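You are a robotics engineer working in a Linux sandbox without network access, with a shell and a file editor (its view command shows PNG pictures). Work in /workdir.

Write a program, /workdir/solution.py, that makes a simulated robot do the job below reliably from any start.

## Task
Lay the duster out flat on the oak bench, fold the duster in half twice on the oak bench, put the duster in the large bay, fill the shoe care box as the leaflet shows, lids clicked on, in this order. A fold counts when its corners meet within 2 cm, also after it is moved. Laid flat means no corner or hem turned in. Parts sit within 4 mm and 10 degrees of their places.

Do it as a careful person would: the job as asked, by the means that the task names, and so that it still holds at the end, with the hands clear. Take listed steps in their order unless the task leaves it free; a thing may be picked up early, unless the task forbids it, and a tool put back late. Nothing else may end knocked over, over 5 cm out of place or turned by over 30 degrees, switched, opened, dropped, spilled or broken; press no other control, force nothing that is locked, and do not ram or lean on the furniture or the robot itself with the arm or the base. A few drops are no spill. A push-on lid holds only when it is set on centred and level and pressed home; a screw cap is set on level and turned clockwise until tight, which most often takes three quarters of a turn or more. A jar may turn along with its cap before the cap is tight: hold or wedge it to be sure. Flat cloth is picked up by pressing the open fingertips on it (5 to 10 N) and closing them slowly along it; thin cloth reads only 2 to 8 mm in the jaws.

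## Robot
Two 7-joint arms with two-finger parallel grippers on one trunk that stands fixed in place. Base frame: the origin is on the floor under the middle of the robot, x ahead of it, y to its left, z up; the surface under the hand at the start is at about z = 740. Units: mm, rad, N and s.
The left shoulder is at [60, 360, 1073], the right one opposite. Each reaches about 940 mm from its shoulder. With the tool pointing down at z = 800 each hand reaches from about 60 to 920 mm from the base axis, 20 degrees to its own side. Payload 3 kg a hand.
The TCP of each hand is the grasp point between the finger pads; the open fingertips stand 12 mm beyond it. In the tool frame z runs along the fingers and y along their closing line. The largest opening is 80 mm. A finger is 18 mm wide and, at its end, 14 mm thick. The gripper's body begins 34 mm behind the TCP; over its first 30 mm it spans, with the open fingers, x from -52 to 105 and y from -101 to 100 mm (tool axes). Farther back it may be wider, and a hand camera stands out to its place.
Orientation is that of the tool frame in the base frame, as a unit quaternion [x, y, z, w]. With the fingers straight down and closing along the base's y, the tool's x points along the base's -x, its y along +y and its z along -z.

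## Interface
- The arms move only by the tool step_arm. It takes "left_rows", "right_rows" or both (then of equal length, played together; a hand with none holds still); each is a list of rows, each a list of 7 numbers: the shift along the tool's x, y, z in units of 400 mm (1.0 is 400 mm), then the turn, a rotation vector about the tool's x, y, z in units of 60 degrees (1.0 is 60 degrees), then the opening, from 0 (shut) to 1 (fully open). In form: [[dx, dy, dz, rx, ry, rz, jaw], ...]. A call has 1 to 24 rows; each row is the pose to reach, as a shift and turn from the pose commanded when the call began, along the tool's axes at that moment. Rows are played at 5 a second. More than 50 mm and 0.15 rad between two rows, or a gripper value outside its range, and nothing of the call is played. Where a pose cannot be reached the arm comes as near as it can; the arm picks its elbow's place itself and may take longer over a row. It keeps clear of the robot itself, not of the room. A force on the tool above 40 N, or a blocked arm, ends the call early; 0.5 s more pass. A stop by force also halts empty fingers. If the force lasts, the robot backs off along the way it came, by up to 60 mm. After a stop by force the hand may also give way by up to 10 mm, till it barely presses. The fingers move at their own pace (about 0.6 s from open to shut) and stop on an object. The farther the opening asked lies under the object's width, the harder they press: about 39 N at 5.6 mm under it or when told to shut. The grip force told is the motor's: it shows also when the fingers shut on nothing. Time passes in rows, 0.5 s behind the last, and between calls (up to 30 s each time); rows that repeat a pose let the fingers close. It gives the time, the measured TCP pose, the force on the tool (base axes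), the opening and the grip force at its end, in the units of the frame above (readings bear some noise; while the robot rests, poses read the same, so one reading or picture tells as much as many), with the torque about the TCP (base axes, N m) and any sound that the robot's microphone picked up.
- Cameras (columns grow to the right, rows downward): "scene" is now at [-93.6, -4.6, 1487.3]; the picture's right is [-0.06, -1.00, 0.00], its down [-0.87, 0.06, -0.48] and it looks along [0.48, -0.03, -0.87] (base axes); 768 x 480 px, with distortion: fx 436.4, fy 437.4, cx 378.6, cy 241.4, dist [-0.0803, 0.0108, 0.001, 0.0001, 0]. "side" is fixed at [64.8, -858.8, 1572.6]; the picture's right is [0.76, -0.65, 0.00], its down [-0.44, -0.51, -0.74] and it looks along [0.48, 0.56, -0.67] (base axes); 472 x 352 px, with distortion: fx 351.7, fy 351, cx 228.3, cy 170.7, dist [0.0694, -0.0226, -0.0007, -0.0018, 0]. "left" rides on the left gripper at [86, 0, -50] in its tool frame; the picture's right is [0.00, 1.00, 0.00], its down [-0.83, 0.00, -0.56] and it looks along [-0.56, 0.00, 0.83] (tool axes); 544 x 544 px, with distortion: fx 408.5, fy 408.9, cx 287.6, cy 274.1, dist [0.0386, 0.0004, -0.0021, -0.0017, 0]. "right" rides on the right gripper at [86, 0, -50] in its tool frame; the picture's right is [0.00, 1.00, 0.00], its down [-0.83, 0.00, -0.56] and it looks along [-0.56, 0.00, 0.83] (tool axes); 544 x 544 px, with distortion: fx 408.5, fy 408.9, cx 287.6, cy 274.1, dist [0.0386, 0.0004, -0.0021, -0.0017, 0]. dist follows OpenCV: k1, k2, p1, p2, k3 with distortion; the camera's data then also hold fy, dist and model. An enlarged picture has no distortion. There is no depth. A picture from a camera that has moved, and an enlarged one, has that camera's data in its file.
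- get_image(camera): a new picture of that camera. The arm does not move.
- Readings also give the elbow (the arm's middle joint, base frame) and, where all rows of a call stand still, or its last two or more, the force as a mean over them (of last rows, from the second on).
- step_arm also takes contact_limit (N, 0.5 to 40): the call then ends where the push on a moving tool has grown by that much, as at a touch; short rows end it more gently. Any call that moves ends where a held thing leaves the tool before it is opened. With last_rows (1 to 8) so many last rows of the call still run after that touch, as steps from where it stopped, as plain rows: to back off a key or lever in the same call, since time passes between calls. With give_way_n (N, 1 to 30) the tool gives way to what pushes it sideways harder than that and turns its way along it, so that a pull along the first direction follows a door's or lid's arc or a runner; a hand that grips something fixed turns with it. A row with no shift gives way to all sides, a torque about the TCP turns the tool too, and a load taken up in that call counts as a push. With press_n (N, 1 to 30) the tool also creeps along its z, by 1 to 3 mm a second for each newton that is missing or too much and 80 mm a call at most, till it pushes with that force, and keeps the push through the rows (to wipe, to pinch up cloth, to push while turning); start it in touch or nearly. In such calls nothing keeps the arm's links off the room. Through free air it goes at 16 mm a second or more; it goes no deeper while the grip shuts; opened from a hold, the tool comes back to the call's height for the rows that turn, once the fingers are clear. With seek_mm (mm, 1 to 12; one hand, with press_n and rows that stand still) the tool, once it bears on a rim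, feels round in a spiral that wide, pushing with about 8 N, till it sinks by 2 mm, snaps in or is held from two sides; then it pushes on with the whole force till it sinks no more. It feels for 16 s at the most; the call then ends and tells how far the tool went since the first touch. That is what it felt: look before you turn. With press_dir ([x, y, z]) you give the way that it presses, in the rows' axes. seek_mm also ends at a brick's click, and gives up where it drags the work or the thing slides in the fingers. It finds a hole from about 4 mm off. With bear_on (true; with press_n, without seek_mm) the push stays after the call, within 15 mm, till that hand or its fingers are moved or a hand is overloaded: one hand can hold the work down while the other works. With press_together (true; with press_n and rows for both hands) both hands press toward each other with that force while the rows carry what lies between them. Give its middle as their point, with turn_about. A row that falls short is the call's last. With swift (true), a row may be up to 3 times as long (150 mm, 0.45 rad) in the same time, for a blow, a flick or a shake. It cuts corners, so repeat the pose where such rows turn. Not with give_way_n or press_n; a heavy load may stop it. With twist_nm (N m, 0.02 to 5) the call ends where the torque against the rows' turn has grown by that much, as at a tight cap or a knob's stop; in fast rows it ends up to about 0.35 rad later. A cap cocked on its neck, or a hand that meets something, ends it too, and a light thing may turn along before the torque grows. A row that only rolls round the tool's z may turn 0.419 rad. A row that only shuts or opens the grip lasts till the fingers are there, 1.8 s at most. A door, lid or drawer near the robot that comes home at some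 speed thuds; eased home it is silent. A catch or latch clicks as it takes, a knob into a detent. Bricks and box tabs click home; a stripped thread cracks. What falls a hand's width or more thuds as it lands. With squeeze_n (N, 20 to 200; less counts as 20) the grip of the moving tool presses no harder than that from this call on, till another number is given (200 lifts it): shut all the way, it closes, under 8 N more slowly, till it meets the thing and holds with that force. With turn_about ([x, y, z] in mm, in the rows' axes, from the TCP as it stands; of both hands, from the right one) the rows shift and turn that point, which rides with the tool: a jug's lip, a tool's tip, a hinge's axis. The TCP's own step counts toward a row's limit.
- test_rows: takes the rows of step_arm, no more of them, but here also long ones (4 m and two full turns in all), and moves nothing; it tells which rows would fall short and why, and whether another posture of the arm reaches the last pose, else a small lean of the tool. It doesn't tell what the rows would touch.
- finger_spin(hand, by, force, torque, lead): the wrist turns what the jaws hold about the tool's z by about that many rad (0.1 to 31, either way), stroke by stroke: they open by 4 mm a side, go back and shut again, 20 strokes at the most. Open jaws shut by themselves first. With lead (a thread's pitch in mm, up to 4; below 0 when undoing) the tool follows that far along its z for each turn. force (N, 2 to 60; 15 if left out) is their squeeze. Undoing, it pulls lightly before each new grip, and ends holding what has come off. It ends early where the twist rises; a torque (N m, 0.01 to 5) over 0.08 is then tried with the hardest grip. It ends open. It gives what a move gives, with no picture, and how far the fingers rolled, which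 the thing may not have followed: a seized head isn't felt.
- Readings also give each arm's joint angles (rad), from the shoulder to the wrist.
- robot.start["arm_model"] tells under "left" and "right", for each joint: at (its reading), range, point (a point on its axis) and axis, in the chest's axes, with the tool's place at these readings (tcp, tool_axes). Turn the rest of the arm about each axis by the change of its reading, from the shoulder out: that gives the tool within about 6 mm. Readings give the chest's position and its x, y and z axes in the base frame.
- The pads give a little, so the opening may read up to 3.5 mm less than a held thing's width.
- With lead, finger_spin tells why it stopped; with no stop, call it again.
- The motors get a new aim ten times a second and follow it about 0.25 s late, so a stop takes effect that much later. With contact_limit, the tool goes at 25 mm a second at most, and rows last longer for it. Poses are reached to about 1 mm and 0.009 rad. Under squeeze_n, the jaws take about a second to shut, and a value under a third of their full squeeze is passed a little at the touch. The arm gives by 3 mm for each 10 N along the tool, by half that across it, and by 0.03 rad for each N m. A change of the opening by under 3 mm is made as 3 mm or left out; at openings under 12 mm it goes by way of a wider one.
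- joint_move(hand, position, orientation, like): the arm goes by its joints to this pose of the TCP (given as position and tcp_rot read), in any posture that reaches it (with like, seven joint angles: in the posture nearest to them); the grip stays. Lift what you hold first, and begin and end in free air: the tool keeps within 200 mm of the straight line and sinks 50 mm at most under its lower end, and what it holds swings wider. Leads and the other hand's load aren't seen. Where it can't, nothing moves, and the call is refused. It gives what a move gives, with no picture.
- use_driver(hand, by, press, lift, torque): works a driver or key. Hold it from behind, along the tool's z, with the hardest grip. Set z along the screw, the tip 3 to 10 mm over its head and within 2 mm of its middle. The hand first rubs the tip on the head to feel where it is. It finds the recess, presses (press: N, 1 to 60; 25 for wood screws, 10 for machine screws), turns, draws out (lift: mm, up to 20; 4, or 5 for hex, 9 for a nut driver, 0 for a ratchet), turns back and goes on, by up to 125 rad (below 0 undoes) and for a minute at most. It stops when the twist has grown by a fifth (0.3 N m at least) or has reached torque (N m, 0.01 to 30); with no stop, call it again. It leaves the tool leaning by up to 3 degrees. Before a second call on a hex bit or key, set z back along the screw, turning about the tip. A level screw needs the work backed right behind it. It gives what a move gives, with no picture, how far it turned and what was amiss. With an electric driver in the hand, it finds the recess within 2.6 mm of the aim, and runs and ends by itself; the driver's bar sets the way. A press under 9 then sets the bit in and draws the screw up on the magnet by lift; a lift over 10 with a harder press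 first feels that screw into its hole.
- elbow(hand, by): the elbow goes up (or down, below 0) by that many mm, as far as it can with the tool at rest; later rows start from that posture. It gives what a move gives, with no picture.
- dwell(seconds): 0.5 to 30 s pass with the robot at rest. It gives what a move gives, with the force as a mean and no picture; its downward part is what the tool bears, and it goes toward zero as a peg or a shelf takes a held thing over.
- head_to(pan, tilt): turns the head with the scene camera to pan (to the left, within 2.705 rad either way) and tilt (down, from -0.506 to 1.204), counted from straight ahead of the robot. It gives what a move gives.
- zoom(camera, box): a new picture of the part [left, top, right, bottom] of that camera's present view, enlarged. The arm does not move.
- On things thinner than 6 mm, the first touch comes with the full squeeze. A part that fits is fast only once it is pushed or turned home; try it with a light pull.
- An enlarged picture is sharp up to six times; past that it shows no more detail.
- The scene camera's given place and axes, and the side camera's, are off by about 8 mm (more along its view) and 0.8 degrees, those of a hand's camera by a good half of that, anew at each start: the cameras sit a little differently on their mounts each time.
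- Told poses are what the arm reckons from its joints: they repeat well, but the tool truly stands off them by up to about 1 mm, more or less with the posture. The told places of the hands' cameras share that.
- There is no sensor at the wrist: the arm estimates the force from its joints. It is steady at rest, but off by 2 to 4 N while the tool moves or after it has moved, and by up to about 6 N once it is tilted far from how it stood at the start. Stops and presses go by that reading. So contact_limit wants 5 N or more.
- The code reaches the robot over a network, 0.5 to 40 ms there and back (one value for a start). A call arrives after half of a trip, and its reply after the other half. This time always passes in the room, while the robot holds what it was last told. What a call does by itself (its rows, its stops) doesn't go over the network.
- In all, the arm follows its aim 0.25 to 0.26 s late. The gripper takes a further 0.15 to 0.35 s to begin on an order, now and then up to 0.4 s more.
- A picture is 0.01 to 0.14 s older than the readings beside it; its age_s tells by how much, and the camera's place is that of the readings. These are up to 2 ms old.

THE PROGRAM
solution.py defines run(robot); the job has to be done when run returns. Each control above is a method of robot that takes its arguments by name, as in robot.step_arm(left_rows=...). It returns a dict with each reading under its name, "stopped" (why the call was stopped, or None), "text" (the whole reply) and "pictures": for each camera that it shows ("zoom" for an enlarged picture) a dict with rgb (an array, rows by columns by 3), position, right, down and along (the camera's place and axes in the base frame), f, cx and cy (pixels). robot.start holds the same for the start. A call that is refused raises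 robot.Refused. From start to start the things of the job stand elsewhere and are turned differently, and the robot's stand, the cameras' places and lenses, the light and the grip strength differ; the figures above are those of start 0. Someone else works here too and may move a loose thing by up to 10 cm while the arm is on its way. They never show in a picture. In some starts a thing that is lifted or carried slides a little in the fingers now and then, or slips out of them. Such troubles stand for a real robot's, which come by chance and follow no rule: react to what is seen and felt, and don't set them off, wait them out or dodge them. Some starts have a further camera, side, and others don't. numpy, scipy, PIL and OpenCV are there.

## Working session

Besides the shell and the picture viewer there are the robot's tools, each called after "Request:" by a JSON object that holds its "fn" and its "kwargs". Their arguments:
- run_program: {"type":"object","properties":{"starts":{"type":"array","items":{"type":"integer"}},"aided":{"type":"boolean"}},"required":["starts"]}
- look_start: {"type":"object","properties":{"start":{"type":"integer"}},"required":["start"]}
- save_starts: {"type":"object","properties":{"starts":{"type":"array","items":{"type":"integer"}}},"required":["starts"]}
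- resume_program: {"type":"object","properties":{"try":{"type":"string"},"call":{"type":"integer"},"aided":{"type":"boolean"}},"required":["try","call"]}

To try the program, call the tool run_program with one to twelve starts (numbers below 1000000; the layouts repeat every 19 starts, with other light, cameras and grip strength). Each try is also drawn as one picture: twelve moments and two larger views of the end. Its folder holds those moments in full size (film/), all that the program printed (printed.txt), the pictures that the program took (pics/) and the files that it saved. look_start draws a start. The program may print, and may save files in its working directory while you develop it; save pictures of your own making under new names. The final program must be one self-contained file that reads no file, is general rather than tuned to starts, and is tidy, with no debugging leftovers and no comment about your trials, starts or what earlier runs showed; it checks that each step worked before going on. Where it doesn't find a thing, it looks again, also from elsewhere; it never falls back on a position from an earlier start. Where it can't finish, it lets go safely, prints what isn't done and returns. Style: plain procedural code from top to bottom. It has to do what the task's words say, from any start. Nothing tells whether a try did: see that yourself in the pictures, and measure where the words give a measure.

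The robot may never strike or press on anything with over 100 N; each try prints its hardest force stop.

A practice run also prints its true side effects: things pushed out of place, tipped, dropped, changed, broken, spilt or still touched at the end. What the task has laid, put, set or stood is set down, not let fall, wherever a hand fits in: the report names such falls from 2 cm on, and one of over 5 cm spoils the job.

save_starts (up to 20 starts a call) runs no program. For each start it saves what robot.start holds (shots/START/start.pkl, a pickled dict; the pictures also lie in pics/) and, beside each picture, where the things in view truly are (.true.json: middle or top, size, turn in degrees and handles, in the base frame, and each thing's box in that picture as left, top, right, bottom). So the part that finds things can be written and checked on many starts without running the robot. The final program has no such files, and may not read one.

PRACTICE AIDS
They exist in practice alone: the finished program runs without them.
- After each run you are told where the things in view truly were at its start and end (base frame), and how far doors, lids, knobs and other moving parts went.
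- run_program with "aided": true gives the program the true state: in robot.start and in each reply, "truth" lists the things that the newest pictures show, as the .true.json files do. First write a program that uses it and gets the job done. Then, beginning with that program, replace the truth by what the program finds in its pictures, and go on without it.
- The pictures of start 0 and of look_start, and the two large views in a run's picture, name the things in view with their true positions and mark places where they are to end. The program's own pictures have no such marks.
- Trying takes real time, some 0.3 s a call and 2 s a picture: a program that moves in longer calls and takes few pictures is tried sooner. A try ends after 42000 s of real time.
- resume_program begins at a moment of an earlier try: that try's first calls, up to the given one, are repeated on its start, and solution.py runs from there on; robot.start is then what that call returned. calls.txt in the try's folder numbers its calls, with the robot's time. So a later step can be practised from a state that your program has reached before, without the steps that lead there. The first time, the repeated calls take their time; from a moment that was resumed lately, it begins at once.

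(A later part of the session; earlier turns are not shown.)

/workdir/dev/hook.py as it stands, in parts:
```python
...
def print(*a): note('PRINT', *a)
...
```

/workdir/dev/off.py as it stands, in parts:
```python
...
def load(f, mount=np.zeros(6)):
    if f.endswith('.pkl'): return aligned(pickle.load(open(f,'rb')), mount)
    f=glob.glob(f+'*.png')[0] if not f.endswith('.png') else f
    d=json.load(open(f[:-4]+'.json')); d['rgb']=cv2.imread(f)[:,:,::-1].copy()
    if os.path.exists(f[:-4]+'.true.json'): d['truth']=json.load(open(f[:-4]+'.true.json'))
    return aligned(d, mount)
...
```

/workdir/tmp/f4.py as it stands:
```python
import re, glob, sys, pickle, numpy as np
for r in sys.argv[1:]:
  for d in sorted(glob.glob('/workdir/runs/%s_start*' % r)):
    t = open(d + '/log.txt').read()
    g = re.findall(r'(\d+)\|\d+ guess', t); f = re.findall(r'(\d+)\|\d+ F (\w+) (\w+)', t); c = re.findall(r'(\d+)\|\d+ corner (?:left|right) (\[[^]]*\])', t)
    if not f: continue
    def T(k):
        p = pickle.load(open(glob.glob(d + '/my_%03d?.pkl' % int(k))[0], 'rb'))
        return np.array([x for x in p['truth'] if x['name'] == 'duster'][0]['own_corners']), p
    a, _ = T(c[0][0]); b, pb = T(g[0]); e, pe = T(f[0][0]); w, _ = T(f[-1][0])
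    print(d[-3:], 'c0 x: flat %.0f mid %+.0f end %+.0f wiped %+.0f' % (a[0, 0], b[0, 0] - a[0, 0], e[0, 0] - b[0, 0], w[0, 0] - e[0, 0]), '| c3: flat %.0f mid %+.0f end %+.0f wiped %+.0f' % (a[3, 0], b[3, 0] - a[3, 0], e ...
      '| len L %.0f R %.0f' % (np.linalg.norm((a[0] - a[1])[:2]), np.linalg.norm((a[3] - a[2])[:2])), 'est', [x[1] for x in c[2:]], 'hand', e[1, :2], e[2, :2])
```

```bash
cd /workdir; python3 tmp/f4.py 065 066 067 | cut -c1-120; for d in runs/067_start* ; do grep -E 'corner (left|right)' $d/log.txt | cut -d' ' -f6- | tr '\n' ' '; echo ${d: -3}; done; for s in 461 462 463 467; do echo $s; grep -vE 'mount|spot|  miss' runs/067_start$s/log.txt | sed -n '/found/,$p' | cut -c1-220 | grep -vE 'on crest|spine' | head -60 | tail -n +2; done
```

```text
418 c0 x: flat 581 mid -12 end +6 wiped +5 | c3: flat 577 mid -19 end -10 wiped -1 | len L 291 R 290 est ['[567.6,149.2,
419 c0 x: flat 678 mid -12 end +6 wiped +0 | c3: flat 679 mid -19 end +3 wiped +1 | len L 291 R 291 est ['[666.0,35.3,74
420 c0 x: flat 680 mid -13 end +5 wiped +1 | c3: flat 673 mid -25 end -2 wiped +2 | len L 291 R 292 est ['[667.2,179.9,7
421 c0 x: flat 679 mid -14 end +4 wiped +0 | c3: flat 677 mid -20 end -3 wiped +2 | len L 290 R 290 est ['[661.9,139.9,7
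422 c0 x: flat 627 mid -14 end +3 wiped +1 | c3: flat 627 mid -20 end -2 wiped +2 | len L 288 R 294 est ['[610.7,166.6,7
423 c0 x: flat 633 mid -20 end +3 wiped +1 | c3: flat 629 mid -18 end -6 wiped +3 | len L 292 R 289 est ['[613.1,187.7,7
424 c0 x: flat 577 mid -13 end +3 wiped +1 | c3: flat 573 mid -14 end +10 wiped +1 | len L 290 R 293 est ['[561.7,192.2,
425 c0 x: flat 580 mid -13 end +5 wiped +0 | c3: flat 572 mid -20 end -2 wiped +0 | len L 291 R 292 est ['[565.7,154.3,7
427 c0 x: flat 331 mid +200 end +40 wiped +35 | c3: flat 336 mid +185 end +48 wiped +48 | len L 292 R 277 est ['[602.5,1
430 c0 x: flat 573 mid -17 end +1 wiped +1 | c3: flat 574 mid -18 end -2 wiped +3 | len L 292 R 291 est ['[556.5,26.6,74
433 c0 x: flat 711 mid -15 end +4 wiped +0 | c3: flat 706 mid -13 end -5 wiped +1 | len L 292 R 291 est ['[694.9,178.2,7
437 c0 x: flat 580 mid -12 end +6 wiped +0 | c3: flat 577 mid -15 end -4 wiped +0 | len L 289 R 293 est ['[567.5,162.8,7
438 c0 x: flat 678 mid -14 end +6 wiped +0 | c3: flat 680 mid -26 end -2 wiped +0 | len L 291 R 291 est ['[664.3,30.3,74
439 c0 x: flat 672 mid -17 end +3 wiped +0 | c3: flat 675 mid -14 end +0 wiped +0 | len L 292 R 290 est ['[650.9,186.6,7
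441 c0 x: flat 333 mid +200 end +45 wiped +0 | c3: flat 338 mid +198 end +51 wiped +0 | len L 290 R 278 est ['[615.3,161
442 c0 x: flat 622 mid -17 end +2 wiped +1 | c3: flat 621 mid -14 end +3 wiped +0 | len L 291 R 290 est ['[602.1,186.8,7
443 c0 x: flat 578 mid -17 end +5 wiped +0 | c3: flat 577 mid -20 end +0 wiped +0 | len L 290 R 292 est ['[561.2,185.5,7
444 c0 x: flat 581 mid -16 end +2 wiped +0 | c3: flat 576 mid -15 end +1 wiped +0 | len L 291 R 293 est ['[564.7,149.6,7
446 c0 x: flat 632 mid -15 end +4 wiped +0 | c3: flat 623 mid -12 end +0 wiped +0 | len L 291 R 293 est ['[613.8,188.1,7
449 c0 x: flat 585 mid -15 end +4 wiped +0 | c3: flat 567 mid -14 end +2 wiped +0 | len L 291 R 294 est ['[570.6,28.0,74
452 c0 x: flat 709 mid -14 end +6 wiped +0 | c3: flat 702 mid -6 end -6 wiped +0 | len L 291 R 291 est ['[695.4,189.5,74
456 c0 x: flat 591 mid -16 end +4 wiped +0 | c3: flat 584 mid -19 end +0 wiped +1 | len L 293 R 289 est ['[573.9,160.8,7
457 c0 x: flat 671 mid -16 end +5 wiped +0 | c3: flat 683 mid -14 end +3 wiped +0 | len L 292 R 289 est ['[654.1,42.8,74
458 c0 x: flat 670 mid -16 end +4 wiped +1 | c3: flat 671 mid -14 end +1 wiped +1 | len L 292 R 290 est ['[652.9,186.1,7
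459 c0 x: flat 678 mid -15 end +3 wiped +1 | c3: flat 683 mid -18 end +3 wiped +4 | len L 289 R 291 est ['[663.9,143.4,7
460 c0 x: flat 629 mid -20 end +5 wiped +0 | c3: flat 627 mid -18 end -3 wiped +5 | len L 292 R 290 est ['[609.3,162.6,7
461 c0 x: flat 621 mid -18 end +5 wiped +2 | c3: flat 628 mid -17 end +2 wiped +2 | len L 290 R 293 est ['[602.8,192.0,7
462 c0 x: flat 576 mid -14 end +4 wiped +0 | c3: flat 572 mid -16 end -3 wiped +3 | len L 290 R 292 est ['[561.4,187.1,7
463 c0 x: flat 577 mid -16 end +3 wiped +0 | c3: flat 577 mid -16 end +8 wiped +1 | len L 291 R 290 est ['[561.6,147.4,7
465 c0 x: flat 637 mid -16 end +5 wiped +1 | c3: flat 629 mid -14 end -14 wiped +3 | len L 294 R 290 est ['[617.6,190.7,
468 c0 x: flat 579 mid -12 end +8 wiped +0 | c3: flat 576 mid -15 end +12 wiped +1 | len L 290 R 293 est ['[567.6,28.3,7
471 c0 x: flat 702 mid -17 end +4 wiped +1 | c3: flat 712 mid -16 end -4 wiped +2 | len L 290 R 288 est ['[686.0,189.3,7
[c1[0,-2,-1]] [c2[2,-4,4]] [c0[1,-1,-1]] [c3[-1,0,-1]] 456
[c1[1,-1,-1]] [c2[2,-2,6]] [c0[1,-3,-1]] [c3[0,1,-1]] 457
[c1[3,-1,-1]] [c2[0,-1,6]] [c0[1,-4,-1]] [c3[-2,2,-1]] 458
[c1[0,-3,-1]] [c2[2,-2,6]] [c0[-1,-4,-1]] [c3[-1,-1,-1]] 459
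[c1[1,-2,-1]] [c2[2,-2,6]] [c0[0,-4,-1]] [c3[1,2,-1]] 460
[c1[3,-4,-1]] [c2[1,-2,7]] [c0[0,-4,1]] [c3[-1,1,-1]] 461
[c1[2,-4,-1]] [c2[-1,-2,6]] [c0[1,-4,-1]] [c3[-3,4,-1]] 462
[c1[-1,-3,-1]] [c2[0,-1,5]] [c0[-1,-1,-1]] [c3[1,3,-1]] 463
[c1[1,-2,-1]] [c2[2,-3,5]] [c0[3,-1,-1]] [c3[0,2,-1]] 465
[c1[2,-3,-1]] [c2[0,-1,5]] 467
[c1[1,-1,-1]] [c2[1,-2,4]] [c0[-1,-2,-1]] [c3[0,0,-1]] 468
[c1[1,-3,-1]] [c2[1,-2,6]] [c0[-1,-4,1]] [c3[-2,0,-1]] 471
461
31|46 corner tip [5.8,146.4,130.1,-173.5] [2.0,134.6] [553.3,-21.9,757.7] true-est [c0[1,-5,-1]]
34|50 pinched [[left,[543.4,-16.6,756.3],1.8]]
40|58 corner tip [0.86,117.1,68.1,164.9] [1.9,117.8] [521.0,-37.4,742.0] true-est [c3[-1,0,-1]]
43|61 pinched [[right,[518.9,-19.3,753.7],2.2]]
46|70 span 258.4
57|86 OPEN 0.99 [[621,187,744],[331,180,741],[336,-115,749],[628,-95,741]] [[298,295,292,297],7,2]
59|89 corner left [327.6,183.6,742.0] true-est [c1[3,-4,-1]]
60|89 corner right [335.4,-113.0,742.0] true-est [c2[1,-2,7]]
63|94 pinched [[left,[340.1,168.3,754.1],2.2],[right,[346.8,-96.6,753.9],1.9]]
66|98 corner left [602.8,192.0,742.0] true-est [c0[0,-4,1]]
66|98 guess left [-0.47,-0.37,0.00]
67|98 corner right [612.4,-99.4,742.0] true-est [c3[-1,1,-1]]
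67|98 guess right [1.6,-3.9,0.00]
69|99 F arc left top [0,9,8] bottom [34,6,4]
70|99 F arc right top [0,-12,25] bottom [27,-11,1]
73|102 F open left top [18,-7,21] bottom [34,1,3]
74|102 F open right top [28,-23,1] bottom [28,-13,1]
77|106 pin right 755.6 6.1
80|108 F wiped left top [42,-8,2] bottom [36,1,0]
83|113 pin left 755.6 8.4
86|116 F wiped right top [29,-24,1] bottom [29,-13,0]
90|120 FOLD1 L[0,-8,14] R[-1,-11,0][741,741] [[146,298,156,297],7,0]
93|128 slide from 756.5 2.0 -90.4
99|137 FOLD1 L[-8,0,14] R[-11,2,0][741,741] [[295,144,299,150],4,5]
99|137 M true-est 7.2
102|144 pressing [[755.7,7.2],[756.0,6.2]]
106|155 pinched [[left,[475.4,86.4,765.7],4.3],[right,[484.1,-16.2,764.2],4.2]]
109|160 hang [T[-7,-24,69],3[9,-26,54],2[15,-10,51],B[21,-18,54]]
109|160 [4.0,4.0]
114|175 untwisted left [-0.08,-0.27,0.04,2.3,0.01,1.1,-0.05]
115|176 untwisted right [-0.02,-0.27,-0.02,2.3,-0.01,1.1,-0.03]
118|176 SPREAD 30/30[[-16,-8,0],[10,5,0],[8,9,0]] z741 [[157,163,162,142],10,184]
121|183 slide from 756.1 5.5 -101.2
125|193 untwisted right [-0.07,-0.27,0.03,2.3,0.01,1.1,-0.05]
128|193 SPREAD 31/31[[-16,-9,0],[12,5,0],[9,8,0]] z741 [[138,166,163,152],18,85]
134|202 pinched [[right,[559.0,-140.1,756.8],0.00]]
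141|211 pinched [[right,[559.2,-138.5,756.7],0.00]]
148|221 pinched [[right,[559.3,-137.0,756.7],0.00]]
153|225 SPREAD 33/33[[-16,-9,0],[14,4,0],[12,7,0]] z741 [[143,166,164,155],12,85]
159|239 pinched [[right,[560.7,-138.8,756.3],0.00]]
166|249 pinched [[right,[560.7,-138.8,756.6],0.00]]
173|259 pinched [[right,[561.2,-136.0,757.1],0.00]]
178|264 SPREAD 33/33[[-16,-9,0],[14,4,0],[12,7,0]] z741 [[144,165,164,154],12,85]
184|275 pinched [[right,[559.8,-139.7,757.1],0.00]]
191|286 pinched [[right,[560.0,-138.3,757.3],0.00]]
198|296 pinched [[right,[560.6,-137.1,757.2],0.00]]
203|300 SPREAD 33/33[[-16,-9,0],[14,4,0],[12,7,0]] z741 [[145,165,163,154],12,85]
203|300 PRINT Stopped the folded duster could not be picked up
203|300 END real 2029.7
462
31|44 corner tip [3.5,146.4,127.8,-175.1] [1.1,136.5] [503.8,-72.7,757.5] true-est [c0[0,-4,-1]]
34|48 pinched [[left,[495.2,-66.5,756.3],2.0]]
40|55 corner tip [2.0,116.9,68.1,165.4] [1.6,117.0] [474.2,-87.9,742.0] true-est [c3[-2,2,-1]]
43|59 pinched [[right,[472.1,-69.0,753.6],2.3]]
46|66 span 261.7
57|83 OPEN 1.0 [[576,182,741],[286,185,741],[280,-108,748],[572,-101,741]] [[297,298,291,296],6,0]
59|86 corner left [283.6,188.8,742.0] true-est [c1[2,-4,-1]]
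60|86 corner right [280.8,-106.5,742.0] true-est [c2[-1,-2,6]]
63|90 pinched [[left,[296.2,173.3,754.0],2.6],[right,[293.4,-90.9,753.9],2.0]]
66|94 corner left [561.4,187.1,742.0] true-est [c0[1,-4,-1]]
66|94 guess left [-4.4,3.4,0.00]
67|94 corner right [559.0,-106.0,742.0] true-est [c3[-3,4,-1]]
67|94 guess right [-2.0,-1.6,0.00]
69|96 F arc left top [-1,10,8] bottom [34,7,1]
70|96 F arc right top [-1,-9,19] bottom [23,-13,1]
73|98 F open left top [17,7,18] bottom [34,7,1]
74|98 F open right top [19,-14,6] bottom [24,-13,1]
77|102 pin right 755.3 8.2
80|104 F wiped left top [32,6,1] bottom [34,7,1]
83|108 pin left 755.5 7.5
86|111 F wiped right top [21,-14,1] bottom [26,-12,0]
90|115 FOLD1 L[-7,0,12] R[-4,-2,5][741,741] [[151,296,149,297],5,-2]
93|123 slide from 754.1 8.3 -87.7
97|132 untwisted right [-0.01,-0.27,-0.03,2.3,-0.01,1.1,-0.04]
100|132 FOLD1 L[-1,7,12] R[-3,4,5][741,741] [[294,145,303,150],6,0]
100|132 M true-est 1.0
103|139 pressing [[755.8,3.1],[756.2,7.3]]
107|149 pinched [[left,[426.5,91.0,765.4],4.9],[right,[428.3,-12.9,764.9],4.6]]
110|154 hang [T[-7,-12,46],3[12,-22,39],2[18,-14,39],B[32,-24,51]]
110|154 [4.6,4.6]
115|169 untwisted left [-0.06,-0.27,0.01,2.3,0.01,1.1,-0.04]
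118|169 SPREAD 17/16[[-10,-5,-1],[-4,-1,8],[3,5,1]] z742 [[152,152,165,146],5,181]
121|175 slide from 756.3 6.2 -113.1
125|185 untwisted right [-0.02,-0.27,-0.02,2.3,-0.01,1.1,-0.03]
128|185 SPREAD 16/16[[-11,-4,-1],[-5,-1,8],[2,5,1]] z742 [[148,163,158,145],6,66]
135|199 pinched [[right,[543.4,-157.6,757.1],0.00]]
143|210 pinched [[right,[540.4,-164.7,756.3],0.00]]
148|216   TEXT stopped in row 2 (right hand): the force on the tool passed its limit at 40 N (the readings are from after the stop); the commanded pose is now the measured one
151|221 pinched [[right,[539.0,-168.9,766.1],0.00]]
156|225 SPREAD 17/16[[-10,-5,-2],[-11,-3,5],[3,5,1]] z743 [[148,163,164,146],6,66]
159|231 slide from 755.7 7.5 1.4
165|236 SPREAD 17/17[[-10,-4,-1],[-11,-4,7],[2,6,2]] z742 [[147,163,164,147],6,68]
172|250 pinched [[right,[546.1,-161.9,756.8],0.00]]
180|260 pinched [[right,[548.2,-156.9,757.0],0.00]]
188|271 pinched [[right,[548.7,-155.3,757.0],0.00]]
193|275 SPREAD 17/16[[-10,-4,-1],[-11,-3,7],[2,6,2]] z742 [[148,163,164,147],6,68]
200|285 pinched [[right,[548.6,-159.4,757.0],0.00]]
208|295 pinched [[right,[548.6,-156.6,756.6],0.00]]
216|306 pinched [[right,[550.8,-151.6,757.5],0.00]]
221|310 SPREAD 18/17[[-10,-5,-1],[-12,-4,7],[2,6,2]] z742 [[148,163,164,147],6,69]
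221|310 PRINT Stopped the folded duster could not be picked up
221|310 END real 2047.7
463
32|48 corner tip [1.6,148.9,131.7,-173.4] [1.4,138.6] [504.7,-125.6,756.4] true-est [c0[-1,-1,1]]
35|51 pinched [[left,[495.0,-119.7,756.0],1.8]]
41|58 corner tip [0.76,101.8,53.5,149.1] [1.6,102.3] [430.6,-146.5,742.8] true-est [c3[1,2,-2]]
44|62 pinched [[right,[432.0,-128.8,753.4],2.5]]
47|70 span 266.7
58|86 OPEN 0.99 [[577,145,741],[286,141,741],[287,-152,747],[577,-140,741]] [[296,294,295,297],4,1]
60|90 corner left [287.1,143.7,742.0] true-est [c1[-1,-3,-1]]
61|90 corner right [286.7,-150.5,742.0] true-est [c2[0,-1,5]]
64|94 pinched [[left,[300.6,129.1,753.8],2.5],[right,[298.6,-135.4,753.5],1.8]]
67|98 corner left [561.6,147.4,742.0] true-est [c0[-1,-1,-1]]
67|98 guess left [-1.4,1.2,0.00]
68|98 corner right [559.9,-144.9,742.0] true-est [c3[1,3,-1]]
68|98 guess right [3.4,0.04,0.00]
70|99 F arc left top [0,11,9] bottom [32,10,1]
71|99 F arc right top [0,-6,23] bottom [35,-7,1]
74|101 F open left top [15,10,19] bottom [32,10,1]
75|101 F open right top [37,-6,1] bottom [35,-7,1]
78|105 pin right 754.8 4.8
81|108 F wiped left top [32,11,1] bottom [32,10,0]
84|112 pin left 755.2 9.6
87|115 F wiped right top [42,-8,1] bottom [36,-7,0]
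91|118 FOLD1 L[-6,1,12] R[5,-1,0][741,741] [[150,291,151,296],8,2]
94|127 slide from 757.7 2.5 -92.2
98|137 untwisted right [-0.03,-0.28,-0.01,2.3,-0.01,1.1,-0.04]
101|137 FOLD1 L[2,5,12] R[0,-5,0][741,741] [[290,146,303,149],6,12]
104|145 slide from 756.9 0.60 -12.2
110|151 FOLD1 L[1,6,12] R[0,-5,0][741,741] [[291,147,302,147],6,3]
110|151 M true-est 5.0
113|157 pressing [[755.5,11.5],[755.6,6.4]]
116|163 pinched [[left,[423.5,54.7,764.4],4.0],[right,[428.7,-48.8,766.1],4.0]]
119|169 hang [T[-7,-14,47],3[8,-19,41],2[15,-6,40],B[30,-25,56]]
119|169 [4.0,4.0]
124|183 untwisted left [-0.03,-0.27,-0.02,2.3,-0.00,1.1,-0.04]
127|183 SPREAD 21/21[[-11,-6,-2],[-6,-3,1],[3,9,1]] z743 [[152,149,165,148],7,181]
130|189 slide from 757.4 1.9 -119.6
134|200 untwisted right [-0.02,-0.27,-0.02,2.3,-0.01,1.1,-0.03]
137|200 SPREAD 22/21[[-11,-7,-2],[-5,-3,1],[3,10,1]] z743 [[149,165,157,145],8,61]
144|214 pinched [[right,[540.8,-168.6,758.8],4.3]]
146|215 crest [T[2,152,1],3[-9,158,3],2[-18,157,4],B[-3,155,4]]
148|216 place 69 score 0.31 moved [-6.3,0.06,0.00,2.3] true-est [7.3,0.36]
149|220   TEXT stopped in row 11 (right hand): the held thing left the tool; the commanded pose is now the measured one
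149|220 PRINT Stopped the duster slipped or caught
149|220 END real 1432.5
467
32|47 corner tip [4.8,146.1,131.0,-173.7] [1.1,133.5] [504.4,-172.9,756.0] true-est [c0[0,-4,1]]
35|51 pinched [[left,[495.0,-167.5,756.0],1.8]]
41|57 corner tip [0.69,117.3,68.5,165.9] [1.8,117.5] [471.4,-188.0,742.0] true-est [c3[0,2,-1]]
44|61 pinched [[right,[469.3,-169.7,753.6],2.4]]
47|69 span 263.3
58|86 OPEN 0.99 [[575,90,741],[287,85,741],[287,-208,747],[580,-195,741]] [[299,297,292,296],6,2]
60|90 corner left [285.3,87.9,742.0] true-est [c1[2,-3,-1]]
61|90 corner right [286.8,-207.1,742.0] true-est [c2[0,-1,5]]
62|92   TEXT right hand out of reach, approached as far as the arm can: row 2 (row 2: joint 4 at its end (1 is at the shoulder); short by 9.0 mm and 0.0 rad)
64|94   TEXT right hand out of reach, approached as far as the arm can: row 1 (row 1: joint 4 at its end (1 is at the shoulder); short by 9.0 mm and 0.0 rad)
65|94   TEXT right hand out of reach, approached as far as the arm can: row 1 (row 1: joint 4 at its end (1 is at the shoulder); short by 16.0 mm and 0.0 rad)
65|94 PRINT Stopped something is in the way of the fingers
65|94 END real 491.2
```

```bash
cd /workdir; ls shots | head -30 | tr '\n' ' '; python3 - <<'E'
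import pickle,glob,numpy as np
np.set_printoptions(precision=2,suppress=True)
s=pickle.load(open(sorted(glob.glob('shots/*/start.pkl'))[0],'rb'))
m=s['arm_model']['right']; print({k:(v if k!='joints' else None) for k,v in m.items()} if isinstance(m,dict) else m)
for j in m['joints']: print(j)
for f in sorted(glob.glob('shots/*/start.pkl'))[:20]:
    s=pickle.load(open(f,'rb')); print(f, s['chest position'], end='; ')
E
grep -h "joint 4 at its end" runs/06[3-7]*/log.txt | wc -l; grep -l "joint 4 at its end" runs/06[3-7]*/log.txt; grep -h -B1 "joint 4 at its end" runs/06[3-7]*/log.txt | cut -c1-200 | head -40
```

```text
0 1 10 11 12 13 14 15 16 17 18 2 3 4 5 6 7 8 9 {'at': [0.03875, -0.06074, -0.00733, 2.19126, -0.00105, 1.01142, 0.03194], 'range': [[-2.86234, 2.86234], [-1.72788, 1.72788], [-2.86234, 2.86234], [0.10472, 3.03687], [-2.86234, 2.86234], [-0.57596, 3.12414], [-3.64774, 2.07694]], 'point': [[60.0, -360.0, 0.0], [60.0, -360.0, 0.0], [40.8, -360.7, 315.4], [123.1, -358.2, 320.4], [492.2, -346.5, 186.5], [492.2, -346.5, 186.5], [580.1, -343.8, 79.4]], 'axis': [[0.0, 0.0, 1.0], [-0.0386, 0.9993, 0.0], [-0.0607, -0.0023, 0.9982], [-0.0313, 0.9995, 0.0004], [0.847, 0.0268, -0.5309], [-0.0319, 0.9995, -0.0004], [-0.0003, -0.0005, -1.0]], 'slides': [False, False, False, False, False, False, False], 'tcp': [580.1, -343.8, -20.6], 'tool_axes': [[-1.0, 0.0001, 0.0003], [0.0001, 1.0, -0.0005], [-0.0003, -0.0005, -1.0]]}
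5
runs/065_start429/log.txt
runs/067_start467/log.txt
61|94 corner right [290.2,-213.7,742.0] true-est [c2[1,-1,6]]
62|97   TEXT right hand out of reach, approached as far as the arm can: row 2 (row 2: joint 4 at its end (1 is at the shoulder); short by 9.0 mm and 0.0 rad)
62|97   miss right [1.00,-2.1,9.7] 0.00
64|99   TEXT right hand out of reach, approached as far as the arm can: row 1 (row 1: joint 4 at its end (1 is at the shoulder); short by 9.0 mm and 0.0 rad)
--
61|90 corner right [286.8,-207.1,742.0] true-est [c2[0,-1,5]]
62|92   TEXT right hand out of reach, approached as far as the arm can: row 2 (row 2: joint 4 at its end (1 is at the shoulder); short by 9.0 mm and 0.0 rad)
62|92   miss right [1.6,-2.4,9.1] 0.00
64|94   TEXT right hand out of reach, approached as far as the arm can: row 1 (row 1: joint 4 at its end (1 is at the shoulder); short by 9.0 mm and 0.0 rad)
64|94   miss right [0.37,-1.8,8.3] 0.00
65|94   TEXT right hand out of reach, approached as far as the arm can: row 1 (row 1: joint 4 at its end (1 is at the shoulder); short by 16.0 mm and 0.0 rad)Traceback (most recent call last):
  File "<stdin>", line 5, in <module>
KeyError: 'joints'
```

```bash
cd /workdir; sed -n '/OPEN/,/F arc/p' runs/067_start468/log.txt | cut -c1-230; sed -n '/OPEN/,/F arc/p' runs/066_start449/log.txt | cut -c1-230; sed -n '/OPEN/,/F arc/p' runs/065_start429/log.txt | cut -c1-230 | head; sed -n '/F wiped right/,$p' runs/067_start468/log.txt | cut -c1-230 | head -40
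```

```text
58|98 OPEN 0.99 [[579,22,741],[289,26,741],[283,-268,746],[576,-260,741]] [[295,295,294,297],6,-1]
60|105 corner left [288.1,26.7,742.0] true-est [c1[1,-1,-1]]
61|105 corner right [282.2,-266.1,742.0] true-est [c2[1,-2,4]]
64|110 pinched [[left,[300.5,10.0,753.9],2.4],[right,[294.8,-251.2,754.0],1.9]]
67|115 corner left [567.6,28.3,742.0] true-est [c0[-1,-2,-1]]
67|115 guess left [-3.6,-0.58,0.00]
68|115 corner right [561.1,-259.0,742.0] true-est [c3[0,0,-1]]
68|115 guess right [-3.7,-7.9,0.00]
70|117 F arc left top [0,13,7] bottom [37,7,1]
68|97 OPEN 0.99 [[585,23,741],[294,40,741],[273,-253,748],[567,-262,741]] [[297,297,291,296],6,-4]
70|102 corner left [293.0,41.6,742.0] true-est [c1[1,-2,-1]]
71|102 corner right [269.9,-249.4,742.0] true-est [c2[3,-4,6]]
72|103   TEXT right hand out of reach, approached as far as the arm can: row 1 (row 1: joint 2, 4 at its end (1 is at the shoulder); short by 31.0 mm and 0.0 rad)
72|103   miss left [8.5,8.7,38.3] 0.01
72|103   miss right [11.9,-16.4,69.8] 0.01
76|108 pinched [[left,[304.1,25.5,753.8],2.3],[right,[283.8,-236.5,757.0],3.9]]
79|112 corner left [570.6,28.0,742.0] true-est [c0[-1,-1,-1]]
79|112 guess left [-3.9,1.2,0.00]
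80|112 corner right [552.0,-261.4,742.0] true-est [c3[1,2,-1]]
80|112 guess right [-2.6,-5.9,0.00]
82|113 F arc left top [1,12,8] bottom [32,10,1]
58|90 OPEN 0.99 [[572,93,743],[281,79,741],[291,-215,748],[575,-195,741]] [[297,298,293,298],10,3]
60|94 corner left [278.8,81.4,742.0] true-est [c1[2,-2,-1]]
61|94 corner right [290.2,-213.7,742.0] true-est [c2[1,-1,6]]
62|97   TEXT right hand out of reach, approached as far as the arm can: row 2 (row 2: joint 4 at its end (1 is at the shoulder); short by 9.0 mm and 0.0 rad)
62|97   miss right [1.00,-2.1,9.7] 0.00
64|99   TEXT right hand out of reach, approached as far as the arm can: row 1 (row 1: joint 4 at its end (1 is at the shoulder); short by 9.0 mm and 0.0 rad)
64|99   miss right [0.80,-1.9,8.8] 0.01
64|99 refused it found no way there; nothing moved
64|99 PRINT Stopped the right hand does not get where it should
64|99 END real 694.1
89|139 F wiped right top [42,-11,1] bottom [42,-13,1]
91|144 untwisted left [-0.02,-0.27,-0.02,2.3,-0.01,1.1,-0.04]
92|149 untwisted right [-0.06,-0.27,0.02,2.4,0.00,1.1,-0.04]
95|149 FOLD1 L[-12,6,12] R[0,2,2][741,741] [[147,299,148,297],4,0]
98|158 slide from 754.3 11.5 -90.1
102|168 untwisted right [-0.02,-0.27,-0.03,2.3,-0.01,1.1,-0.04]
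105|168 FOLD1 L[7,13,13] R[1,1,2][741,741] [[301,147,300,148],7,0]
108|174 slide from 754.4 4.7 0.03
114|180 FOLD1 L[7,13,13] R[1,1,2][741,741] [[297,148,305,145],8,0]
114|180 M true-est 0.51
117|188 pressing [[755.8,7.0],[756.3,7.6]]
121|199 pinched [[left,[428.8,-26.9,763.0],4.1],[right,[428.6,-129.6,764.8],4.8]]
124|204 hang [T[-13,-11,44],3[3,-19,41],2[12,-16,40],B[27,-29,59]]
124|204 [3.9,4.8]
129|219 untwisted left [-0.03,-0.27,-0.01,2.3,-0.00,1.1,-0.04]
132|219 SPREAD 14/14[[-6,-2,-1],[-8,-8,5],[3,0,1]] z742 [[155,156,158,147],9,181]
135|225 slide from 756.6 7.2 -115.7
139|236 untwisted right [-0.01,-0.27,-0.03,2.3,-0.01,1.1,-0.03]
142|236 SPREAD 15/14[[-6,-2,-1],[-9,-7,6],[3,1,1]] z742 [[147,156,159,145],9,65]
144|239 spine [-0.15,-0.32,0.00] 2.4
146|241 on crest 757.1 -0.30
149|250 pinched [[right,[525.3,-297.3,756.8],1.0]]
151|251 crest [T[10,144,1],3[6,149,1],2[4,151,3],B[16,144,8]]
153|253 place 50 score 0.30 moved [-1.4,-2.4,0.00,0.97] true-est [1.3,3.4]
158|260 bay SPREAD 15/14[[-6,-2,0],[-9,-7,7],[3,1,2]] z741 [-85.0,146.5] [69.4,270.9]
160|262 bay SPREAD 15/14[[-6,-2,0],[-9,-7,7],[3,1,2]] z741 [-84.6,146.4] [69.3,272.1]
162|264 bay SPREAD 15/14[[-6,-2,0],[-9,-7,7],[3,1,2]] z741 [-72.3,137.0] [73.2,274.3]
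162|264 PRINT Stopped the duster does not lie inside the bay
162|264 END real 1555.2
```

```bash
cd /workdir; cat tmp/z2.py; python3 tmp/z2.py 067_start461 067_start462 067_start468 067_start458 067_start456 067_start460 067_start465 067_start471
```

```text
exec(open('/workdir/dev/off.py').read())
import re
ims = []
for a in sys.argv[1:]:
    run, k = a.split('_')
    log = open(f'runs/{run}_start{k}/log.txt').read()
    m = re.search(r'^(\d+)\|\d+ spine.*\n(?:.*\n)*?.*pinched \[\[right,\S*,([\d.]+)\]\]', log, re.M)
    im = load(glob.glob(f'runs/{run}_start{k}/my_{int(m.group(1)):03d}r.pkl')[0])['rgb'][60:400, 170:470, ::-1].copy()
    im = (255 * (im / 255.0) ** 0.8).astype(np.uint8)
    cv2.putText(im, k + ' ' + m.group(2), (3, 14), 0, 0.5, (255, 255, 0), 1, cv2.LINE_AA); ims.append(im)
cv2.imwrite('tmp/m.png', np.vstack([np.hstack(ims[i:i + 4]) for i in range(0, len(ims), 4)]))Traceback (most recent call last):
  File "/workdir/tmp/z2.py", line 6, in <module>
    log = open(f'runs/{run}_start{k}/log.txt').read()
          ~~~~^^^^^^^^^^^^^^^^^^^^^^^^^^^^^^^^
FileNotFoundError: [Errno 2] No such file or directory: 'runs/067_startstart461/log.txt'
```

View /workdir/tmp/m.png

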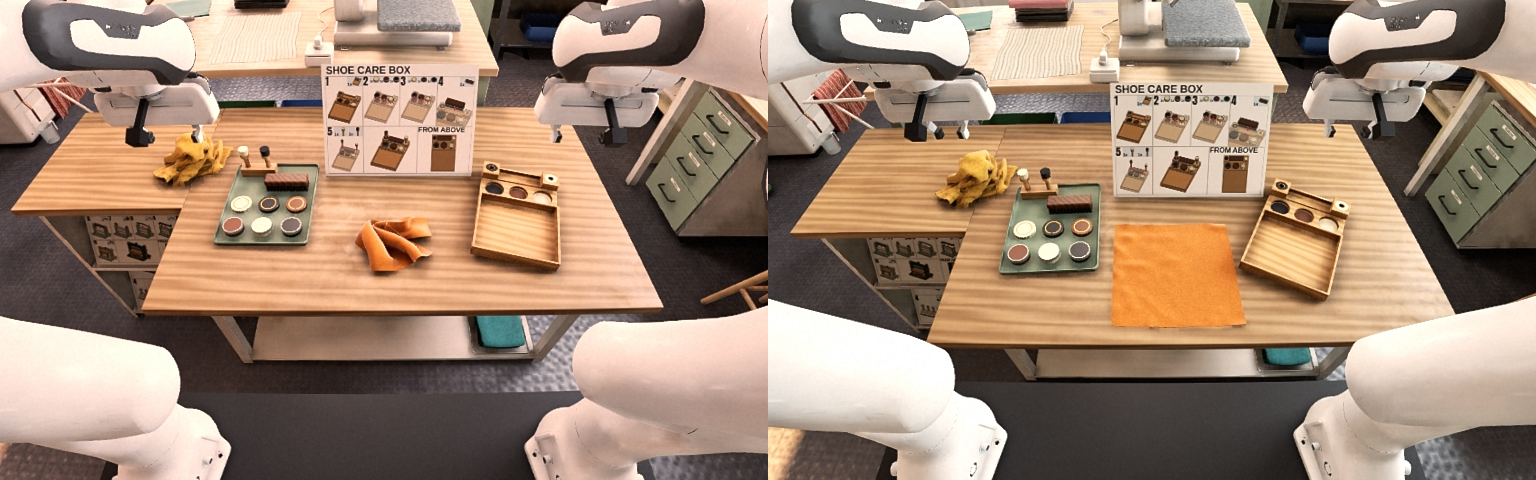

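```bash
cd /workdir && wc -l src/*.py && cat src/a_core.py
```

```text
  207 src/a_core.py
  143 src/b_see.py
  347 src/c_find.py
  165 src/d_outline.py
  372 src/d_work.py
  263 src/e_parts.py
   51 src/f_run.py
 1548 total
"""Folds the duster, lays it in the shoe care box and fills the box as its leaflet shows.

Lengths are in mm in the robot's base frame, angles in degrees. A thing's pose is (x, y, z, yaw).
A hand's heading is the way it faces: its camera is behind, and its fingers close across that way.
"""
from types import SimpleNamespace

import cv2
import numpy as np
from scipy import ndimage
from scipy.optimize import least_squares
from scipy.spatial.transform import Rotation as Rot

BENCH = 740.0
HANDS = ('left', 'right')
SIDE = {'left': 1, 'right': -1}
SHOULDER = {'left': np.array([60.0, 360.0, 1073.0]), 'right': np.array([60.0, -360.0, 1073.0])}
DOWN = Rot.from_quat([0, 1, 0, 0])
UP = np.array([0.0, 0.0, 1.0])
COLOURS = ('black', 'brown', 'cream')

now = SimpleNamespace()  # the robot, its last readings and what has been found so far


class Stuck(Exception):
    """A step that could not be done."""


# ---------------------------------------------------------------- geometry

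def unit(degrees):
    return np.array([np.cos(np.radians(degrees)), np.sin(np.radians(degrees)), 0.0])


def bearing(v):
    return float(np.degrees(np.arctan2(v[1], v[0])))


def wrap(degrees, centre=0.0, span=360.0):
    return (degrees - centre + span / 2) % span - span / 2 + centre


def at(p, z):
    return np.array([p[0], p[1], z], float)


def apart(p, q):
    """Distance as seen from above."""
    return float(np.hypot(p[0] - q[0], p[1] - q[1]))


def facing(heading, pitch=0.0):
    """Tool pointing down; a positive pitch swings the fingers forward."""
    return Rot.from_euler('ZY', [heading, -pitch], degrees=True) * DOWN


def placed(points, poses, shift=1):
    """Points of a thing's own frame in the base frame, for one pose or many."""
    poses = np.asarray(poses, float)[..., None, :]
    c, s = np.cos(np.radians(poses[..., 3])), np.sin(np.radians(poses[..., 3]))
    x, y, z = np.atleast_2d(np.asarray(points, float)).T
    return np.stack([c * x - s * y, s * x + c * y, z + 0 * c], -1) + shift * poses[..., :3]


def grid(pose, reach, steps):
    axes = [c + np.arange(-round(r / s), round(r / s) + 1) * s for c, r, s in zip(pose, reach, steps)]
    return np.stack(np.meshgrid(*axes, indexing='ij'), -1)


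# ---------------------------------------------------------------- moving

def position(hand):
    return np.array(now.reading[hand + '_position'], float)


def rotation(hand):
    return Rot.from_quat(now.reading[hand + '_tcp_rot'])


def opening(hand):
    return now.reading[hand + '_opening']


def force(hand):
    return np.array(now.reading[hand + '_contact_force'], float)


def split(hand, turn):
    """A tool's rotation as its lean and its heading, the heading counted within the wrist's range."""
    turn = turn * DOWN.inv()
    x, y, z, w = turn.as_quat()
    heading = np.radians(wrap(np.degrees(2 * np.arctan2(z, w)), -50 * SIDE[hand]))
    return np.r_[(turn * Rot.from_rotvec(-heading * UP)).as_rotvec()[:2], heading]


def heading_of(hand):
    return float(np.degrees(split(hand, now.turn[hand])[2]))


def joined(v):
    return Rot.from_rotvec([v[0], v[1], 0]) * Rot.from_rotvec(v[2] * UP) * DOWN


def play(paths, **options):
    """Plays each hand's list of (position, rotation, opening); tells whether all of it was played."""
    for i in range(0, len(next(iter(paths.values()))), 24):
        rows = {}
        for hand, path in paths.items():
            back = now.turn[hand].inv()
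            rows[hand + '_rows'] = [
                [*(back.apply(p - position(hand)) / 400).tolist(),
                 *((back * turn).as_rotvec() / np.radians(60)).tolist(), float(np.clip(jaw / 80, 0, 1))]
                for p, turn, jaw in path[i:i + 24]]
        now.reading = now.robot.step_arm(**rows, **options)
        whole = not now.reading['stopped'] and 'out of reach' not in now.reading['text']
        for hand, path in paths.items():
            p, turn, now.jaw[hand] = path[i:i + 24][-1]
            astray = (rotation(hand).inv() * turn).magnitude() > (0.06 if 'press_n' in options else 0.02)
            now.turn[hand] = turn if whole and not astray else rotation(hand)
            if (astray or np.linalg.norm(position(hand) - p) > 6) and not options: note('  miss', hand, position(hand) - p, (rotation(hand).inv() * turn).magnitude())
        if not whole:
            return False
    return True


def go(ways, step=45.0, **options):
    """Takes hands together through waypoints (position, rotation, opening); None keeps what was before."""
    paths = {hand: [] for hand in ways}
    last = {hand: (position(hand), now.turn[hand], now.jaw[hand]) for hand in ways}
    for stage in zip(*ways.values()):
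        goal = {hand: tuple(old if new is None else new for old, new in zip(last[hand], point))
                for hand, point in zip(ways, stage)}
        begin, end = ({hand: np.r_[pose[hand][0], split(hand, pose[hand][1])] for hand in ways} for pose in (last, goal))
        rows = 1 + int(max(max(np.linalg.norm(d[:3]) / step, np.linalg.norm(d[3:]) / 0.14)
                           for d in (end[hand] - begin[hand] for hand in ways)))
        for hand in ways:
            paths[hand] += [(v[:3], joined(v[3:]), goal[hand][2]) for v in np.linspace(begin[hand], end[hand], rows + 1)[1:]]
        last = goal
    return play(paths, **options)


def together(*stages):
    """Stages, each with a waypoint for every hand, as the hands' ways."""
    return {hand: [stage[hand] for stage in stages] for hand in stages[0]}


def move(hand, p=None, turn=None, jaw=None, **options):
    return go({hand: [(p, turn, jaw)]}, **options)


def stay(hands, rows, jaw=None, **options):
    """Keeps hands where they are for some rows."""
    return play({hand: [(position(hand), now.turn[hand], now.jaw[hand] if jaw is None else jaw)] * rows
                 for hand in hands}, **options)


def rise(hands, by, jaw=None):
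    return go({hand: [(position(hand) + by * UP, None, jaw)] for hand in hands})


def untwist(hand, p=None, turn=None):
    """Takes an arm to a pose, or leaves its hand where it is, in the posture with the elbow on top."""
    p, turn = position(hand) if p is None else p, now.turn[hand] if turn is None else turn
    like = [0, 0, 0, 2.2, 0, 1, float(split(hand, turn)[2])]
    try:
        now.reading = now.robot.joint_move(hand=hand, position=np.asarray(p, float).tolist(),
                                           orientation=turn.as_quat().tolist(), like=like)
    except now.robot.Refused as refusal:
        note('refused', refusal)
        return False
    now.turn[hand] = turn if (rotation(hand).inv() * turn).magnitude() < 0.02 else rotation(hand)
    note('untwisted', hand, now.reading[hand + '_joint angles'])
    return True


def arrives(hand, p, turn, jaw):
    """Moves a hand and tells whether it has got to the pose, or nearly."""
    return move(hand, p, turn, jaw) or np.linalg.norm(position(hand) - p) < 15 and (rotation(hand).inv() * turn).magnitude() < 0.05


def travel(ways, step=45.0):
    """A move through free air that has to arrive; an arm that falls short goes on alone."""
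    if go(ways, step):
        return
    if now.reading['stopped'] and 'left the tool' not in now.reading['text']:
        raise Stuck('a hand ran into something')
    for hand, way in ways.items():
        p, turn, jaw = (next((point[i] for point in way[::-1] if point[i] is not None), None) for i in range(3))
        p, turn = position(hand) if p is None else p, now.turn[hand] if turn is None else turn
        if not arrives(hand, p, turn, jaw) and not (untwist(hand) and arrives(hand, p, turn, jaw)):
            raise Stuck('the %s hand does not get where it should' % hand)


def leaned(hand, p, turn):
    """The rotation, tipped as far as the arm needs it to reach a place far from its shoulder."""
    way = at(np.subtract(p, SHOULDER[hand]), 0)
    out = np.arcsin(np.clip((np.linalg.norm(way) - 784) / 200, 0, 0.5))
    return Rot.from_rotvec(np.cross(way, UP) / np.linalg.norm(way) * out) * turn


def park(*hands):
    """Lifts hands and draws them aside, out of the head camera's view of the bench."""
    travel({hand: [(at(position(hand), max(position(hand)[2], BENCH + 150)), None, None),
                   ([520, 380 * SIDE[hand], BENCH + 340], facing(0), None)] for hand in hands})
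    for hand in hands:
        if abs(now.reading[hand + '_joint angles'][2]) > 0.3:
            untwist(hand)
```

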